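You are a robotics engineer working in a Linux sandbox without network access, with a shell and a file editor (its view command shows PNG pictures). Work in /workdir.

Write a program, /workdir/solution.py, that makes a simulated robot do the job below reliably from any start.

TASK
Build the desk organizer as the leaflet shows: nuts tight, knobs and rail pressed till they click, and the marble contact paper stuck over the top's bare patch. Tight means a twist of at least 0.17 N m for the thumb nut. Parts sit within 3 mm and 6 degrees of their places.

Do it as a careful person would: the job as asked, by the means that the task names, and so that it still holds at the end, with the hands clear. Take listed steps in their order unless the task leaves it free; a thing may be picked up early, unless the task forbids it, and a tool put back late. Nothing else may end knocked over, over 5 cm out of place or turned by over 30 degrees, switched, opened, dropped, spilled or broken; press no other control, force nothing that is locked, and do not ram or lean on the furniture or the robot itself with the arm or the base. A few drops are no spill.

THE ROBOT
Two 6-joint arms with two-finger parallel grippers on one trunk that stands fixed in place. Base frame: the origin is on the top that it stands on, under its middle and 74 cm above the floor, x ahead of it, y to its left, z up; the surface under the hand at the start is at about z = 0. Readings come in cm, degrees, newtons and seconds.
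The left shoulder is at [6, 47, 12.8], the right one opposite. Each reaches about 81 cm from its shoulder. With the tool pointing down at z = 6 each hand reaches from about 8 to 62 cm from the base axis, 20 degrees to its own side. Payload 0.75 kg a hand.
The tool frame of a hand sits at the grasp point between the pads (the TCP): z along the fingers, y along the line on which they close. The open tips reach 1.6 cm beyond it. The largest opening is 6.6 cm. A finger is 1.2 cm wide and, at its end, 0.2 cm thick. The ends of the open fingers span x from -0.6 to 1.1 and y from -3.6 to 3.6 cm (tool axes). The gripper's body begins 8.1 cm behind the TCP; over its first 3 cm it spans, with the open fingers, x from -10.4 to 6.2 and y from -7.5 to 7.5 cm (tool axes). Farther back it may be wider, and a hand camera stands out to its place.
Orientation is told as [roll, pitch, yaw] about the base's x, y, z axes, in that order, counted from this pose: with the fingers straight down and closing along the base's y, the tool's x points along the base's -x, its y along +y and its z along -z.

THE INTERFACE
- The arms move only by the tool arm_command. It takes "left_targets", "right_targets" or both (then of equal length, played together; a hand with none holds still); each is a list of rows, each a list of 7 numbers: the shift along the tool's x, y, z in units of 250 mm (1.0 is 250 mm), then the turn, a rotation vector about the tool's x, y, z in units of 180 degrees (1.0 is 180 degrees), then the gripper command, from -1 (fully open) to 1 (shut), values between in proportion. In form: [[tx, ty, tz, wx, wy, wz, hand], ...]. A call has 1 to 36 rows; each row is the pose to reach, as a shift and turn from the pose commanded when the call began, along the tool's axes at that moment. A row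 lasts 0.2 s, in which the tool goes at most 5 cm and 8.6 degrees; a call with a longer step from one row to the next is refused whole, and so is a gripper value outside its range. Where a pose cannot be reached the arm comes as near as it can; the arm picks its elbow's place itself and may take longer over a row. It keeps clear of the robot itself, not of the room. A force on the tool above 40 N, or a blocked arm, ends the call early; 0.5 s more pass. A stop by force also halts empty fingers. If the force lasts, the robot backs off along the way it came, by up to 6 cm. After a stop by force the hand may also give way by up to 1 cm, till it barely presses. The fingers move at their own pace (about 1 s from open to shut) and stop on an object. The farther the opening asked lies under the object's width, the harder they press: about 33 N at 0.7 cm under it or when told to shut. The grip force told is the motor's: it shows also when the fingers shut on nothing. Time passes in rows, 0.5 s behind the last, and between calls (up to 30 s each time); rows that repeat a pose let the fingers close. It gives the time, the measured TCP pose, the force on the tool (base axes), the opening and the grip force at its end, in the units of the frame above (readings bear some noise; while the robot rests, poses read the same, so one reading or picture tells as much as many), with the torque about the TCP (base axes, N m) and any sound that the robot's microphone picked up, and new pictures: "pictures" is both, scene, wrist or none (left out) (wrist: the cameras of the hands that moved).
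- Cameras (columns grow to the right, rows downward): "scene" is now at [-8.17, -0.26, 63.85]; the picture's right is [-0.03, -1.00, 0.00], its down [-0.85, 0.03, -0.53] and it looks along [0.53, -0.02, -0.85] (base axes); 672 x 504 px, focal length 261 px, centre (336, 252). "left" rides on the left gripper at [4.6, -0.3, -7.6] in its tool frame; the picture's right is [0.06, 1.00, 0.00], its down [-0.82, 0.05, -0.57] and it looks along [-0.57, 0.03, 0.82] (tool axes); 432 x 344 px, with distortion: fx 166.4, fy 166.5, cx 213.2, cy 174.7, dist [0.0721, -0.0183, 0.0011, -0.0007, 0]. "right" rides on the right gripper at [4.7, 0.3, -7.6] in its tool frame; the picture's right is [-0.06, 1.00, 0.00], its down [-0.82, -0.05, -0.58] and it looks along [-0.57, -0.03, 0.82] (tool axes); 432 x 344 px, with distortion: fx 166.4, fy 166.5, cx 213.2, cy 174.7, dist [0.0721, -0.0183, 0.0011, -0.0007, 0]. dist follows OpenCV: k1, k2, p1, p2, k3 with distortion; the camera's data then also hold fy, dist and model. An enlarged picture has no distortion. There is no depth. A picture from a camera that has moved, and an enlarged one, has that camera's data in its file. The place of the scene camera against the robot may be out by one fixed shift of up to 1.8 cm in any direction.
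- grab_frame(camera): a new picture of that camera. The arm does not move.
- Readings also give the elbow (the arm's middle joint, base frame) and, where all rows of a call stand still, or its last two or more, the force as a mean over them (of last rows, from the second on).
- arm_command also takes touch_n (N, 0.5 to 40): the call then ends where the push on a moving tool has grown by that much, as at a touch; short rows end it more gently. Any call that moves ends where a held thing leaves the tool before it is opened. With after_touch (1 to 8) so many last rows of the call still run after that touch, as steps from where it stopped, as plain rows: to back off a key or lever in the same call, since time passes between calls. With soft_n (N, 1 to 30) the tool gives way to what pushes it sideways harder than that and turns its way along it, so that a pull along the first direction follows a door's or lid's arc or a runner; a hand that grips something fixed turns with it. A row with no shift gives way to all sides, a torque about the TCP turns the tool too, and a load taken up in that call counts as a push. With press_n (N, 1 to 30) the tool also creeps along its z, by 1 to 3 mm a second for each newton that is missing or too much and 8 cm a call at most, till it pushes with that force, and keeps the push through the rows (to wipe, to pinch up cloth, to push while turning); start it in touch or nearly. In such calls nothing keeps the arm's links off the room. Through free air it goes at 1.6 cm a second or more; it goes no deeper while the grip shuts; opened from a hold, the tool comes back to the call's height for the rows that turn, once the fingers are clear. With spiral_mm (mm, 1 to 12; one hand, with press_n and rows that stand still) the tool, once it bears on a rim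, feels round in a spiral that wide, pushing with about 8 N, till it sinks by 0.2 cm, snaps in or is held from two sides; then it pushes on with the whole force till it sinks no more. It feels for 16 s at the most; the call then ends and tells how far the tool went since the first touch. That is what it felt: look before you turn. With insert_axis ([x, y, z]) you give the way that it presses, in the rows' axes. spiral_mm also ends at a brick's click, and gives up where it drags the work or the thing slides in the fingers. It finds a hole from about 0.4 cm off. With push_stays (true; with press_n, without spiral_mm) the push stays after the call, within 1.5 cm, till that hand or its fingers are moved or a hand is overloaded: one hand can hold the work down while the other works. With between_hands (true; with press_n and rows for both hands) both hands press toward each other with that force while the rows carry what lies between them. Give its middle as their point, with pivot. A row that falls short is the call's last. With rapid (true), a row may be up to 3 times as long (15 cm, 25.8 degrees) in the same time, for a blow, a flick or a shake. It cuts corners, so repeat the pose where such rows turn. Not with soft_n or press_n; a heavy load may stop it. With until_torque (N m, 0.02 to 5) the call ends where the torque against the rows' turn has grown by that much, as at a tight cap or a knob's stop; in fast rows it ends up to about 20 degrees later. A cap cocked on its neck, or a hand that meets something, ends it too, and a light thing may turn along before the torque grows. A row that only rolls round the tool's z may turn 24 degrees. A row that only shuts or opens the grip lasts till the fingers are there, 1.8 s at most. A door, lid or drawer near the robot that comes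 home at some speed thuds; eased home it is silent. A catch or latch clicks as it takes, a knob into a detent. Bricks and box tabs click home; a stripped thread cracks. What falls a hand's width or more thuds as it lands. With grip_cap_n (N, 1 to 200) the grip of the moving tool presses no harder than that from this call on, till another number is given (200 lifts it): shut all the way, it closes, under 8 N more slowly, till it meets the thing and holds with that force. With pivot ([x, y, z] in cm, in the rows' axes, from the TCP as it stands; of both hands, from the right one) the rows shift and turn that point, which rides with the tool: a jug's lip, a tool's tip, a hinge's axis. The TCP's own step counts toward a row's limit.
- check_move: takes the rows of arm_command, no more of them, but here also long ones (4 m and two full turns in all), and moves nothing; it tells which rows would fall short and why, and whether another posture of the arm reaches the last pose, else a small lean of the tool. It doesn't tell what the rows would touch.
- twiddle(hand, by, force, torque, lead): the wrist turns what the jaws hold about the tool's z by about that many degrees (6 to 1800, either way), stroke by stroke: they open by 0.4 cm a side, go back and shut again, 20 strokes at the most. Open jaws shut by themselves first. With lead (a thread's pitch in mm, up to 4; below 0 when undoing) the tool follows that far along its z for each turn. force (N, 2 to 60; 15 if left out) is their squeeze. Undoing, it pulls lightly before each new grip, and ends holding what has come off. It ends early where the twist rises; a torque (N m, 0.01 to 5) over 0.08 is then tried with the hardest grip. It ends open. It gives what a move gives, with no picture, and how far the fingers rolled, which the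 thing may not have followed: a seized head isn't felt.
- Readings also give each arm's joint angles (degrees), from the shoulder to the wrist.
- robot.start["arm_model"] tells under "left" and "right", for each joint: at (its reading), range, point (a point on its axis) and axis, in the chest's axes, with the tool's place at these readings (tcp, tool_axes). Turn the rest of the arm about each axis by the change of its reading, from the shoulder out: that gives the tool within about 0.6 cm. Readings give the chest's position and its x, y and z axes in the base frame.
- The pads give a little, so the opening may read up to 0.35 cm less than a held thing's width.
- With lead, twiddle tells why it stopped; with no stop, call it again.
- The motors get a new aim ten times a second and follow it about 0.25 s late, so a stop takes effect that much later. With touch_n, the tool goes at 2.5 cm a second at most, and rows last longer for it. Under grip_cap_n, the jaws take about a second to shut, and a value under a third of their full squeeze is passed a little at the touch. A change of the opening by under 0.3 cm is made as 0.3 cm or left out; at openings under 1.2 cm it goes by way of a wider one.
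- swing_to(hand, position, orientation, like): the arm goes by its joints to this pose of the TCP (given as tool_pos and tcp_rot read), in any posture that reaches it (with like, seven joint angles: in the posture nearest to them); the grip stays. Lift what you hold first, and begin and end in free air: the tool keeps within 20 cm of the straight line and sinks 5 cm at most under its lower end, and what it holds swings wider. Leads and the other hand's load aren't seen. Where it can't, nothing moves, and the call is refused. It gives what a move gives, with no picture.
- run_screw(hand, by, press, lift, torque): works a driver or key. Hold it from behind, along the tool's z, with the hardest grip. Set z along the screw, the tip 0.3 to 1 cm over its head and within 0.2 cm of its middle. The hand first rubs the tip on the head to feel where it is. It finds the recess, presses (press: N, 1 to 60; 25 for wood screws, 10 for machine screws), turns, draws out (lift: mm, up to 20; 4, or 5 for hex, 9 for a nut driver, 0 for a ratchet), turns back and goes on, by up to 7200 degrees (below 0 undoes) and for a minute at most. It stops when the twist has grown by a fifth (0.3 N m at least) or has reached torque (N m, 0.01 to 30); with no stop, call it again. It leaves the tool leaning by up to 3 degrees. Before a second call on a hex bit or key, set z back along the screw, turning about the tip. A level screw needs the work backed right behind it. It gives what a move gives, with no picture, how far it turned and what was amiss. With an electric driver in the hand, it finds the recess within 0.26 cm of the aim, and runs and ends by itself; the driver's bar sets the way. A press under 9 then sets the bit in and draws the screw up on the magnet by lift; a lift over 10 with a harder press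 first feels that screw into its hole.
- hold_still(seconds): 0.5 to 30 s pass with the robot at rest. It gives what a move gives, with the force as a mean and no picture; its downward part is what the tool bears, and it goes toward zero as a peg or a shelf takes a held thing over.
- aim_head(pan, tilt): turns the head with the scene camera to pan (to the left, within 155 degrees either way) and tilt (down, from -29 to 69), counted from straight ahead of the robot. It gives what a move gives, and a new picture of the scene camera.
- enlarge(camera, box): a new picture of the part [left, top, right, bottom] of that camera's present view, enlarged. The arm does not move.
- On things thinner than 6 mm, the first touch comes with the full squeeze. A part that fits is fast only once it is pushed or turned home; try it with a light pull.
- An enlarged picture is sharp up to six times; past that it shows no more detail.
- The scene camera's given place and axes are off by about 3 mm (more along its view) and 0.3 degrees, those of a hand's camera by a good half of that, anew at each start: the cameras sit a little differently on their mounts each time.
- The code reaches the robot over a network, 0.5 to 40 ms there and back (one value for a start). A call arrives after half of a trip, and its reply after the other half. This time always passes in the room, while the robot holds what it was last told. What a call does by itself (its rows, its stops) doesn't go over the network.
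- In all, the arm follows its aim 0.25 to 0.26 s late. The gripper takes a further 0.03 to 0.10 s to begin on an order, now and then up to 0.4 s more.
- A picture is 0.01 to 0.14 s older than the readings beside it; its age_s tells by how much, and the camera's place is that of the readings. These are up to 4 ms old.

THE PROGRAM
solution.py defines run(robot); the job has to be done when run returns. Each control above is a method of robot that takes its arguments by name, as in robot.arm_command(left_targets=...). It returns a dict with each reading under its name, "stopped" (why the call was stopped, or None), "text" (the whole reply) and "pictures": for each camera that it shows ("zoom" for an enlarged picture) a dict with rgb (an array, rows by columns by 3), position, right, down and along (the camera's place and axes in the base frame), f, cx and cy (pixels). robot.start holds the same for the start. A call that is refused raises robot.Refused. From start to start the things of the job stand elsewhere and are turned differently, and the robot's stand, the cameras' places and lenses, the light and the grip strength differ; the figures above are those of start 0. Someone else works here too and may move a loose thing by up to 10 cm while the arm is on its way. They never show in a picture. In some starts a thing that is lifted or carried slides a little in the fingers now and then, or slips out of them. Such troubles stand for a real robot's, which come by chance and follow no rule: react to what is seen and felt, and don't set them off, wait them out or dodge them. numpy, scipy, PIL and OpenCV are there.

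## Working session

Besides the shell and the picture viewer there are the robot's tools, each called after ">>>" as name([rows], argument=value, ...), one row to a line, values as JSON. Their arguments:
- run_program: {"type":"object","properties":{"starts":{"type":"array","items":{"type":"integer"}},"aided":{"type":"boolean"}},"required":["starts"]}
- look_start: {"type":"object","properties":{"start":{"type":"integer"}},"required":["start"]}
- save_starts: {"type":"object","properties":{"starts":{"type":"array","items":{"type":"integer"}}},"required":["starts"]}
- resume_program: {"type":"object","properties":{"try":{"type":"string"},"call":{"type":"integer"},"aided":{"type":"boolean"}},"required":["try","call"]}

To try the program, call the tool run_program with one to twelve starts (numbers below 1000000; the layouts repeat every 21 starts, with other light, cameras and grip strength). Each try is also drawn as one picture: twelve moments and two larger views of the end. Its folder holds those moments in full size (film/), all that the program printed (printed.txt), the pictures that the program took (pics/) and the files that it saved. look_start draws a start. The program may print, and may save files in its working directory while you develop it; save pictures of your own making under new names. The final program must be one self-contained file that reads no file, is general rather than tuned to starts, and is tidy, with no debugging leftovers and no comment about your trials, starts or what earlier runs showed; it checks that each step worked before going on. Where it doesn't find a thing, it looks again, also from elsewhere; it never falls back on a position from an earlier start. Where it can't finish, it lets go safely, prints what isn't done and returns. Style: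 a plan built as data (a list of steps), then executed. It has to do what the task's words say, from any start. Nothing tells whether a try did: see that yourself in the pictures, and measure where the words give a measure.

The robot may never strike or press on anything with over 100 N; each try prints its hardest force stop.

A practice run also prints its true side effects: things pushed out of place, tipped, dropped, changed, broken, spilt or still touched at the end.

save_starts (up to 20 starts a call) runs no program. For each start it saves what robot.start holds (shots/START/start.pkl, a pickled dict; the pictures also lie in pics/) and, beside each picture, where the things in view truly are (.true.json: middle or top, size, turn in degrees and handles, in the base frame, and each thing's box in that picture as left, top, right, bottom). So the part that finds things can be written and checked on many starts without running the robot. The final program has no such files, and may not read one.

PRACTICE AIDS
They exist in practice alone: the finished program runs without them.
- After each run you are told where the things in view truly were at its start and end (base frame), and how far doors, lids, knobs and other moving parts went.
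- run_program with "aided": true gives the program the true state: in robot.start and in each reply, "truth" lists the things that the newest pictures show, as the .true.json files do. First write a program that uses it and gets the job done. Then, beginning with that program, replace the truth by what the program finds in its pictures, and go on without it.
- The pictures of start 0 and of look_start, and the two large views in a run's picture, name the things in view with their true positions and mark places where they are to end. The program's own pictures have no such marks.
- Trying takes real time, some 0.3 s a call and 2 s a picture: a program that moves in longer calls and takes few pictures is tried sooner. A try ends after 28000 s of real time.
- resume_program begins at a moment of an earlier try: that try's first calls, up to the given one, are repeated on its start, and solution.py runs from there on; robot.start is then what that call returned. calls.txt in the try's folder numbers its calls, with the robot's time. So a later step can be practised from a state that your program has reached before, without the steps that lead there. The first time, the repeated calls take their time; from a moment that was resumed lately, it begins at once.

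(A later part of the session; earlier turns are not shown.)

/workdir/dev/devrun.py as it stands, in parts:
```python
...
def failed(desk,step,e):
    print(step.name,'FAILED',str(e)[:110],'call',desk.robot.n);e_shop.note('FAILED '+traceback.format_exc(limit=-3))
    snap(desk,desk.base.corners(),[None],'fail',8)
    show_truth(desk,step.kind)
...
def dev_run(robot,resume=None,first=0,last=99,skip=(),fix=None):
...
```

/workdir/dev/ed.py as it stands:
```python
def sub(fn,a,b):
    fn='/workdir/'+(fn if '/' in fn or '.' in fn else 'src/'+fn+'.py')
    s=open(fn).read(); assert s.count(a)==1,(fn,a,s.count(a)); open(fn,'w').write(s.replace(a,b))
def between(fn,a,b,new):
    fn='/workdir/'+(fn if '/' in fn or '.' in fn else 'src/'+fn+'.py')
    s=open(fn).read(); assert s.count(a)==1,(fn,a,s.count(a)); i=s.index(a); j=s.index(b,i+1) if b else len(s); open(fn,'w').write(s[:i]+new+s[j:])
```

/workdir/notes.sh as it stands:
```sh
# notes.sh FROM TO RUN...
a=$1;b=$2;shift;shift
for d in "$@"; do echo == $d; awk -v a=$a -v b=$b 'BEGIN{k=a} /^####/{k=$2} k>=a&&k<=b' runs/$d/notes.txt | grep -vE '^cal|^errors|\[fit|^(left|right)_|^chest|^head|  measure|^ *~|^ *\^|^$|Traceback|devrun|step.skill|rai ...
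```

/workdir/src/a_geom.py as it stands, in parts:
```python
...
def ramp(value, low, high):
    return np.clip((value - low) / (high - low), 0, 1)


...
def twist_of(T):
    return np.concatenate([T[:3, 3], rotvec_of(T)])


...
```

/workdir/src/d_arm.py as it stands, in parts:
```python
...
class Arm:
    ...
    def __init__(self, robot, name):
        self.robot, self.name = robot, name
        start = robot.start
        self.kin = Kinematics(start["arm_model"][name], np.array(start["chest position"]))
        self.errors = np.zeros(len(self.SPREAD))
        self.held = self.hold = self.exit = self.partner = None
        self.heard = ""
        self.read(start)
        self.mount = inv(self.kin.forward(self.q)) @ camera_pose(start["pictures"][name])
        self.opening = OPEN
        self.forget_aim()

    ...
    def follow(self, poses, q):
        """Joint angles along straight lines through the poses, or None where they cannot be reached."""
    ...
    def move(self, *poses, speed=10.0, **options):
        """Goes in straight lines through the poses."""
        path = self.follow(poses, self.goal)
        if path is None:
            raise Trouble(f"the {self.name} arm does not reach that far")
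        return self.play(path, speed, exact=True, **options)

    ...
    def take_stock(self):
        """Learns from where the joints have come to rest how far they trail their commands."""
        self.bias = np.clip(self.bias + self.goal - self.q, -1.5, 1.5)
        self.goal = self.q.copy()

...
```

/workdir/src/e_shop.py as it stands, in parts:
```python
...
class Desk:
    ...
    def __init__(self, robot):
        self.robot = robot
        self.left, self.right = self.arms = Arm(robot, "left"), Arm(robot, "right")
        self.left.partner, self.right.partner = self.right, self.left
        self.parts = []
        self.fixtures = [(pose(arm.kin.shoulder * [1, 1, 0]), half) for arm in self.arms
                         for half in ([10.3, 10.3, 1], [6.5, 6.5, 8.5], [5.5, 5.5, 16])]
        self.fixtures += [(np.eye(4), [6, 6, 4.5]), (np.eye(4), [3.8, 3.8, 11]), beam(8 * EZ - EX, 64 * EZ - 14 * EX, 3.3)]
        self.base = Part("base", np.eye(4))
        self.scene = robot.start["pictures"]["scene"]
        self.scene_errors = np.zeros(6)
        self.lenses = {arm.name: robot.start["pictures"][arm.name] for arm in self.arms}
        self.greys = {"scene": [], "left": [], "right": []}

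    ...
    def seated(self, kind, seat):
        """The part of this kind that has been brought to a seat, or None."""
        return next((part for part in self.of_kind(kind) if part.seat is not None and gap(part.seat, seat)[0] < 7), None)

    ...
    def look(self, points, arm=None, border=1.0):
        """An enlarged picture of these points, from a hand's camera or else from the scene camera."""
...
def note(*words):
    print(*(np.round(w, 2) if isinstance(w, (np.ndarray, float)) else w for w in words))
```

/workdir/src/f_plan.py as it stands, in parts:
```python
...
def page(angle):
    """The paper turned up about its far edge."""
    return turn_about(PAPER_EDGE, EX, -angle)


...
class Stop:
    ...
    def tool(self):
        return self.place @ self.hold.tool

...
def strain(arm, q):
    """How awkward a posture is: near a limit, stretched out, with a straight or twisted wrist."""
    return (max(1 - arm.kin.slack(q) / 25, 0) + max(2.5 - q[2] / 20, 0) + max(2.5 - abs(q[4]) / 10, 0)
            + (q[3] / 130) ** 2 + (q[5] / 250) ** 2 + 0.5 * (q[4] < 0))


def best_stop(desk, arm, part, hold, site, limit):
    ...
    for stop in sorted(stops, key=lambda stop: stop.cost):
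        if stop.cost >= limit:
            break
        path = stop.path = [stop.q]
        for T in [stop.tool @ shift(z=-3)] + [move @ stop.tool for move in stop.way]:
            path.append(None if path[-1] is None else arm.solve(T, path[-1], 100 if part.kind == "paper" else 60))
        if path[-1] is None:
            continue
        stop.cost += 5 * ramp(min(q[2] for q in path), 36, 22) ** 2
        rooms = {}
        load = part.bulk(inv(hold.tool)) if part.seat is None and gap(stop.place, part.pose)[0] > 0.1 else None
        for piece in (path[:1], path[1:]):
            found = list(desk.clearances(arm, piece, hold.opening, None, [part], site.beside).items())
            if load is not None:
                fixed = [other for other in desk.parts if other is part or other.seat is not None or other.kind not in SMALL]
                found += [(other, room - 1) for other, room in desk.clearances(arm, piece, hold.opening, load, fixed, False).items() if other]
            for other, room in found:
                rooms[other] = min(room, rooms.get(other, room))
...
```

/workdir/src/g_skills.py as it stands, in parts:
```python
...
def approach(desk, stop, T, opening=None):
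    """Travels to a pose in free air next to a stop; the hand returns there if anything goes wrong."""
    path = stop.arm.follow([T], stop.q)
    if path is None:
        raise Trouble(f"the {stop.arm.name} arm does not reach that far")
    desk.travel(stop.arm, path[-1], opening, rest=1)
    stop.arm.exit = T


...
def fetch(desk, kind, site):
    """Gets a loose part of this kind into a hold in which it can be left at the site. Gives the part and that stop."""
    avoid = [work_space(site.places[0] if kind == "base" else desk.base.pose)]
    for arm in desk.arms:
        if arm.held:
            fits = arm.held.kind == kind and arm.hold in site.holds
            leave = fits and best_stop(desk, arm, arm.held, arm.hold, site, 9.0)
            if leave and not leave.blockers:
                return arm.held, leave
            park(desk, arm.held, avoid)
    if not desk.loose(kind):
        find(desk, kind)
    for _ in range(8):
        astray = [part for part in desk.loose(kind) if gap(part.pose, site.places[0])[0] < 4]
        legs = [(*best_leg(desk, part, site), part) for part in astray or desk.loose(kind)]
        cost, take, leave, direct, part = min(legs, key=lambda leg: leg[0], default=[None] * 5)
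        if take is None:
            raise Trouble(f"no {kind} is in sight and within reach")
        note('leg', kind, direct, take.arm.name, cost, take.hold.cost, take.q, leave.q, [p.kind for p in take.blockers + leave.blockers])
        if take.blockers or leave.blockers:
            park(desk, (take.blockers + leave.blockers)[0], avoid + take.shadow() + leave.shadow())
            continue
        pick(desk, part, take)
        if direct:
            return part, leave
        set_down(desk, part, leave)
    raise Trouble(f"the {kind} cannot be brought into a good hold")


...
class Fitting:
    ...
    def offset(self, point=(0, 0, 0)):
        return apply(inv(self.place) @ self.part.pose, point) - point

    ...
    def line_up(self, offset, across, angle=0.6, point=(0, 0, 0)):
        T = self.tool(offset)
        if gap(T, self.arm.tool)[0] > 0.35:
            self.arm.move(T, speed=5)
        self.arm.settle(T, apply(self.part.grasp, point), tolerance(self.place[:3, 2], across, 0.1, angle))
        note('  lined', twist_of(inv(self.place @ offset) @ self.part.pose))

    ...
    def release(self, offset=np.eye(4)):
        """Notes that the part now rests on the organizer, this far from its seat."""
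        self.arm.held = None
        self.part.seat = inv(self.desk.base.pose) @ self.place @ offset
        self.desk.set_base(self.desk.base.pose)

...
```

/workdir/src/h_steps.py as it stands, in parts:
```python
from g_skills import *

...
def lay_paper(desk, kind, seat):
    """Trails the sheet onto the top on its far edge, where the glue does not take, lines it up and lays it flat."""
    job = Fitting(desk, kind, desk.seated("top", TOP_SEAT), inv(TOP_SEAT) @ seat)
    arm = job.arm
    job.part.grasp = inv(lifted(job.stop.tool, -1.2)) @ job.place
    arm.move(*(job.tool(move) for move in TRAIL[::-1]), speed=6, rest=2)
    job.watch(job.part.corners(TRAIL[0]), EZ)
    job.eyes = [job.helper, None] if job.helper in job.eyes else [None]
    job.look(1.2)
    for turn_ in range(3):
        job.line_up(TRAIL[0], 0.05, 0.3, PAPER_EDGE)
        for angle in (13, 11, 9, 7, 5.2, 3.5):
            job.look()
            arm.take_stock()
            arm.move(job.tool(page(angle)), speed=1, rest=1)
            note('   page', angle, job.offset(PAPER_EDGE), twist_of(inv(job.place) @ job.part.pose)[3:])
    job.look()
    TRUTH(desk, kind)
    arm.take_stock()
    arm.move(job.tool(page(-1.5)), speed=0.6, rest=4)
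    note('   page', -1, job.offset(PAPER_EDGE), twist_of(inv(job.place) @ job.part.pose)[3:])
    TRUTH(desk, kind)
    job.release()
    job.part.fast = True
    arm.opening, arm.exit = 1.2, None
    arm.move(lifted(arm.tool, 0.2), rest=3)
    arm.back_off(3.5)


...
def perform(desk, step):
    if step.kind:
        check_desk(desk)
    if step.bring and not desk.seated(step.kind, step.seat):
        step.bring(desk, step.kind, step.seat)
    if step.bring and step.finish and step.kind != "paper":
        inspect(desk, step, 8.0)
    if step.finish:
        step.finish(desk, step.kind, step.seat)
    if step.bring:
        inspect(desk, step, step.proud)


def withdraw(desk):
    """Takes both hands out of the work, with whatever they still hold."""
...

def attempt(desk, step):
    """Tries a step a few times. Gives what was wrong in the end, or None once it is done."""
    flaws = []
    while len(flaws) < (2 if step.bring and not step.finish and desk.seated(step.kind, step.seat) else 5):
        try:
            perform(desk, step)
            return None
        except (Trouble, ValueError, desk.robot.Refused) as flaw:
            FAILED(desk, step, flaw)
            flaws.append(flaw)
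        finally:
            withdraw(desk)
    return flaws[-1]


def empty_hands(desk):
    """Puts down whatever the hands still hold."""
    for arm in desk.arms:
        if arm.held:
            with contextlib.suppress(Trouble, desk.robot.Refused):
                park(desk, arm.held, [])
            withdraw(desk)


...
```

```bash
cd /workdir; sh notes.sh 10 11 $(ls runs | tail -1) | grep -v 'lined\|File\|seen' | head -c 6000
```

```text
== 048_start0
#### 10 stick the paper over the patch call 679 t 0 real 0 cpu 0
leg paper True right 5.27 .01 [-8.88 -6.47 153.18 88.49 52.31 -62.81] [58.9 10.35 106.63 12.58 28.31 52.4] ['drawer']
park drawer [32.27 -45.64] [45.5 -33.]
 gripped drawer 4.65 [. .07 .12 -.17 .16 .08]
leg paper True right 1.27 .01 [-8.88 -6.47 153.18 88.49 52.31 -62.81] [58.9 10.35 106.63 12.58 28.31 52.4] []
 gripped paper .0 [-.11 .21 .02 -.29 .38 -.11]
 page 13 [.06 .23 .11] [-13.15 .2 -.33]
 page 11 [-.03 .04 .11] [-10.92 .38 -.02]
 page 9 [.01 .04 .04] [-8.66 -.23 .02]
 page 7 [-.07 -.01 .12] [-7.06 .16 .28]
 page 5.2 [-.07 .04 .11] [-4.97 -.06 -.]
 page 3.5 [-.06 -.02 .16] [-3.8 .57 -.21]
 page 13 [.05 .13 .1] [-12.66 -.17 -.15]
 page 11 [-.01 .1 .09] [-10.88 -.01 .2]
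 page 9 [-.01 .12 .19] [-8.93 .49 -.32]
 page 7 [. .11 .03] [-7.02 -.2 .01]
 page 5.2 [.02 .05 .14] [-5.16 .17 .]
 page 3.5 [-. .06 .16] [-3.52 .29 -.16]
 page 13 [.07 .3 .21] [-13.07 .4 -.4]
 page 11 [.06 .25 .12] [-10.83 .1 -.19]
 page 9 [.13 .26 .1] [-8.83 -.07 -.17]
 page 7 [.11 .22 .09] [-7. .17 -.27]
 page 5.2 [.08 .14 .13] [-5.07 .15 -.48]
 page 3.5 [-.04 -.05 .02] [-3.06 -.32 .71]
 TRUE paper [-3.85 -.8 8.6] yaw 0 tilt 4 [7.4, 9.8]
 page -1 [.01 -. .22] [1.14 .42 -.54]
 TRUE paper [-3.85 -.9 8.3] yaw 0 tilt 0 [7.4, 9.3]
reach top left 1.52 [58.43 23.75 84.05 -.1 61.63 92.71] []
 sits paper [.13 .1 .16] .97
 TRUE paper [-3.35 -.93 7.4] yaw 0 tilt 0 [7.4, 7.4]
#### 11 press the rail in call 800 t 965.6 real 595 cpu 9
leg rail True right .57 .11 [42.07 44.18 57.07 5.84 62.76 -6.74] [53.74 44.48 43.51 14.82 79.44 -41.99] []
 gripped rail .45 [-.15 -.04 -.05 .33 -.41 -.22]
 feel [-.04 -.12 .38]
 felt [-.04 -.12 .38]
 press 8 [37.45 3.83 11.6] [-9.8, -10.6, -.8] 
 press 14 [37.46 3.85 11.57] [5.7, 7.7, 14.0] 
 sits rail [.22 .08 2.44] .86
reach rail left .09 [52.86 39.89 49.31 .44 92.32 57.12] []
 press 10 [37.76 3.72 12.41] [-1.3, .2, 7.1] 
 press 17 [37.75 3.72 12.4] [4.5, -6.4, 17.2] 
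 press 23 [37.75 3.72 12.4] [2.7, -4.2, 18.6] 
 press 28 [37.75 3.73 12.4] [-2.3, 3.3, 18.5] 
 press 33 [37.75 3.71 12.3] [6.0, -7.2, 26.4] heard: snap
 sits rail [.2 -.04 2.45] .82
 TRUE rail [-3.46 4.59 8.8] yaw -180 tilt 0 [6.7, 10.8]
```

```bash
cd /workdir/dev; cat > /tmp/e.py <<'E'
from ed import *
between('h_steps','''    for turn_ in range(3):''','    job.release()','''    job.line_up(TRAIL[0], 0.05, 0.3, PAPER_EDGE)
    for angle in (13, 11, 9, 7, 5.2, 3.5):
        job.look()
        arm.take_stock()
        arm.move(job.tool(page(angle)), speed=1, rest=1)
        note('   page', angle, job.offset(PAPER_EDGE), twist_of(inv(job.place) @ job.part.pose)[3:])
    for _ in range(3):
        job.look()
        if max(norm(job.offset(PAPER_EDGE + x * EX)[:2]) for x in (-7, 7)) < 0.17:
            break
        job.line_up(page(4), 0.05, 0.4, PAPER_EDGE)
    TRUTH(desk, kind)
    for angle in (1.5, -1.5):
        arm.take_stock()
        arm.move(job.tool(page(angle)), speed=0.6, rest=2)
        note('   page', angle, job.offset(PAPER_EDGE), twist_of(inv(job.place) @ job.part.pose)[3:])
''')
sub('h_steps','where the glue does not take, lines it up and lays it flat.','where the glue does not take, and keeps it in line while tipping it flat.')
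sub('d_arm','''        self.held = self.hold = self.exit = self.partner = None
''','''        self.held = self.hold = self.exit = self.partner = None
        self.shunned = []
''')
sub('f_plan','''    """How awkward a posture is: near a limit, stretched out, with a straight or twisted wrist."""''',
'''    """How awkward a posture is: near a limit, stretched out, with a straight or twisted wrist, or like one that failed."""''')
sub('f_plan','''0.5 * (q[4] < 0))''','''0.5 * (q[4] < 0)
            + sum(3 * ramp(norm(q - other), 40, 10) for other in arm.shunned))''')
sub('f_plan','''36, 22) ** 2
''','''36, 22) ** 2 + 2 * ramp(min(map(arm.kin.slack, path)), 15, 0) ** 2
''')
sub('g_skills','''    path = stop.arm.follow([T], stop.q)
''','''    desk.last_stop, path = stop, stop.arm.follow([T], stop.q)
''')
sub('e_shop','''        self.parts = []
''','''        self.parts, self.last_stop = [], None
''')
sub('g_skills','arm.hold, site, 9.0)','arm.hold, site, 7.0 if kind in SMALL else 99.0)')
between('h_steps','def attempt','def empty_hands','''def attempt(desk, step):
    """Tries a step a few times, in other postures where there are any. Gives what was wrong in the end, or None."""
    for arm in desk.arms:
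        arm.shunned = []
    for tries in itertools.count(1):
        desk.last_stop = None
        try:
            return perform(desk, step)
        except (Trouble, ValueError, desk.robot.Refused) as flaw:
            FAILED(desk, step, flaw)
            part = step.bring and desk.seated(step.kind, step.seat)
            if tries >= (2 if part and part.fast else 7):
                return flaw
            if desk.last_stop:
                desk.last_stop.arm.shunned.append(desk.last_stop.q)
        finally:
            withdraw(desk)


''')
sub('h_steps','''    if step.bring and step.finish and step.kind != "paper":
''','''    if step.bring and step.finish and not desk.seated(step.kind, step.seat).fast:
''')
E
python3 - < /tmp/e.py; cat fall.sh; timeout 560 sh fall.sh 2>&1 | cut -c1-200 | tail -30
```

```text
python3 fake.py $(seq 0 9) > /tmp/o1 2>&1 & python3 fake.py $(seq 10 19) > /tmp/o2 2>&1; wait; cat /tmp/o1 /tmp/o2 | grep -v '^ *$' | cut -c1-260 | head -c 6000
0 <32,1,-87:10> nut*R7 papeR5 PARK:drawer drawL7 PARK:knob [8s] draw*R5 sim 865 cpu 32
1 <23,3,-12:7> <29,3,-90:9> <30,2,-75:8> <28,1,-60:8> <25,-1,-45:8> baseR4 PARK:knob [9s] nut*R4 draw*R4 [6s] draw*R5 sim 906 cpu 34
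2 <27,2,-90:42> <29,1,-90:20> <27,-1,-75:40> <25,-2,-60:15> <23,-4,-45:12> baseR8 PARK:nut baseR4 PARK:short cup [9s] nut*L4 railL5 draw*R5 [7s] draw*R5 sim 948 cpu 36
3 <31,-2,-88:11> topL5 nut*R4 papeR5 PARK:drawer sim 859 cpu 24
4 <32,-11,-90:17> <31,-7,-90:15> <30,-7,-75:14> <27,-8,-60:14> <24,-6,-45:10> baseR8 PARK:nut baseR4 PARK:short cup [9s] drawR4 drawR5 knobR4 sim 877 cpu 28
5 <32,-10,-95:44> <30,-5,-90:21> <30,-5,-75:40> <27,-4,-60:40> <26,-3,-45:16> [8s] papeR5 PARK:knob rail*R14 railL4 [53s] drawR8 PARK:knob drawR4 knob*L5 sim 930 cpu 86
6 <32,-6,94:84> <30,-4,-90:11> <31,-4,-75:32> <28,-5,-60:31> <25,1,-45:8> baseL4 PARK:rail [9s] nut*R4 draw*R5 (R4) [7s] drawR5 knobL5 sim 909 cpu 36
7 <28,-2,-91:12> nut*R5 nutR5 PARK:drawer draw*R5 [7s] draw*R5 sim 899 cpu 31
8 <33,0,-94:10> draw*R5 [6s] draw*R9 drawR5 PARK:knob sim 858 cpu 28
9 <25,3,-106:10> nut*R4 papeR5 PARK:drawer draw*R5 draw*R5 knobL4 sim 905 cpu 25
10 <30,1,-89:15> nut*R4 railL6 draw*R9 drawR5 PARK:short cup [11s] draw*R6 knobR4 knobR4 sim 903 cpu 36
11 <17,11,-90:13> nut*R4 railL5 draw*R6 knob*R6 sim 888 cpu 33
12 <34,4,-90:13> topL9 PARK:rail topL5 nut*R4 draw*R6 [14s] draw*R9 drawR5 PARK:short cup [6s] knob*L8 sim 937 cpu 46
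13 <28,2,-90:11> nut*R4 papeR5 PARK:drawer draw*R5 [8s] drawR5 knob*R7 knobL4 sim 886 cpu 35
14 <31,-4,-90:11> topL6 nut*R4 drawR7 PARK:knob [7s] drawR8 PARK:short cup drawR4 sim 857 cpu 31
15 <26,-4,-90:58> <29,-4,-90:11> <26,-4,-75:56> <24,-6,-60:31> <24,-10,-45:10> baseR8 PARK:rail baseR4 PARK:knob [9s] topL12 PARK:rail topL8 PARK:knob topL4 draw*R5 [6s] drawR5 PARK:tall cup knob*R5 [
16 <23,1,86:35> <24,1,-90:81> <23,-4,-75:65> <21,-4,-60:34> <30,1,-45:7> baseR7 PARK:drawer [8s] nut*R5 drawR7 PARK:short cup [7s] sim 907 cpu 35
17 <21,0,102:82> <30,1,-90:11> <30,1,-75:9> <29,-1,-60:10> <28,-5,-45:8> [8s] topL4 nut*R4 draw*R5 drawR5 sim 868 cpu 35
18 <23,6,-128:11> <30,1,-90:11> <30,1,-75:9> <29,-1,-60:11> <27,-3,-45:8> [7s] nut*R4 draw*R4 sim 870 cpu 31
19 <31,1,-90:10> nut*R4 draw*R7 knobL4 sim 854 cpu 26
```

```bash
cd /workdir; grep '^15' /tmp/o2 | cut -c190-400; rm -rf runs/0[0-3]*/rec runs/04[0-4]*/rec; cat > solution.py <<'E'
import sys;sys.path.insert(0,'/workdir/dev')
from devrun import *
def run(robot): dev_run(robot)
E
(for i in $(seq 1 40); do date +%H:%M; free -m | sed -n 2p; uptime; ps -eo rss,comm --sort=-rss | sed -n 2,3p; sleep 180; done > /tmp/mon.txt 2>&1 &)
```

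```text
p knob*R5 [7s] knob*R7 knobL4 sim 984 cpu 45
```

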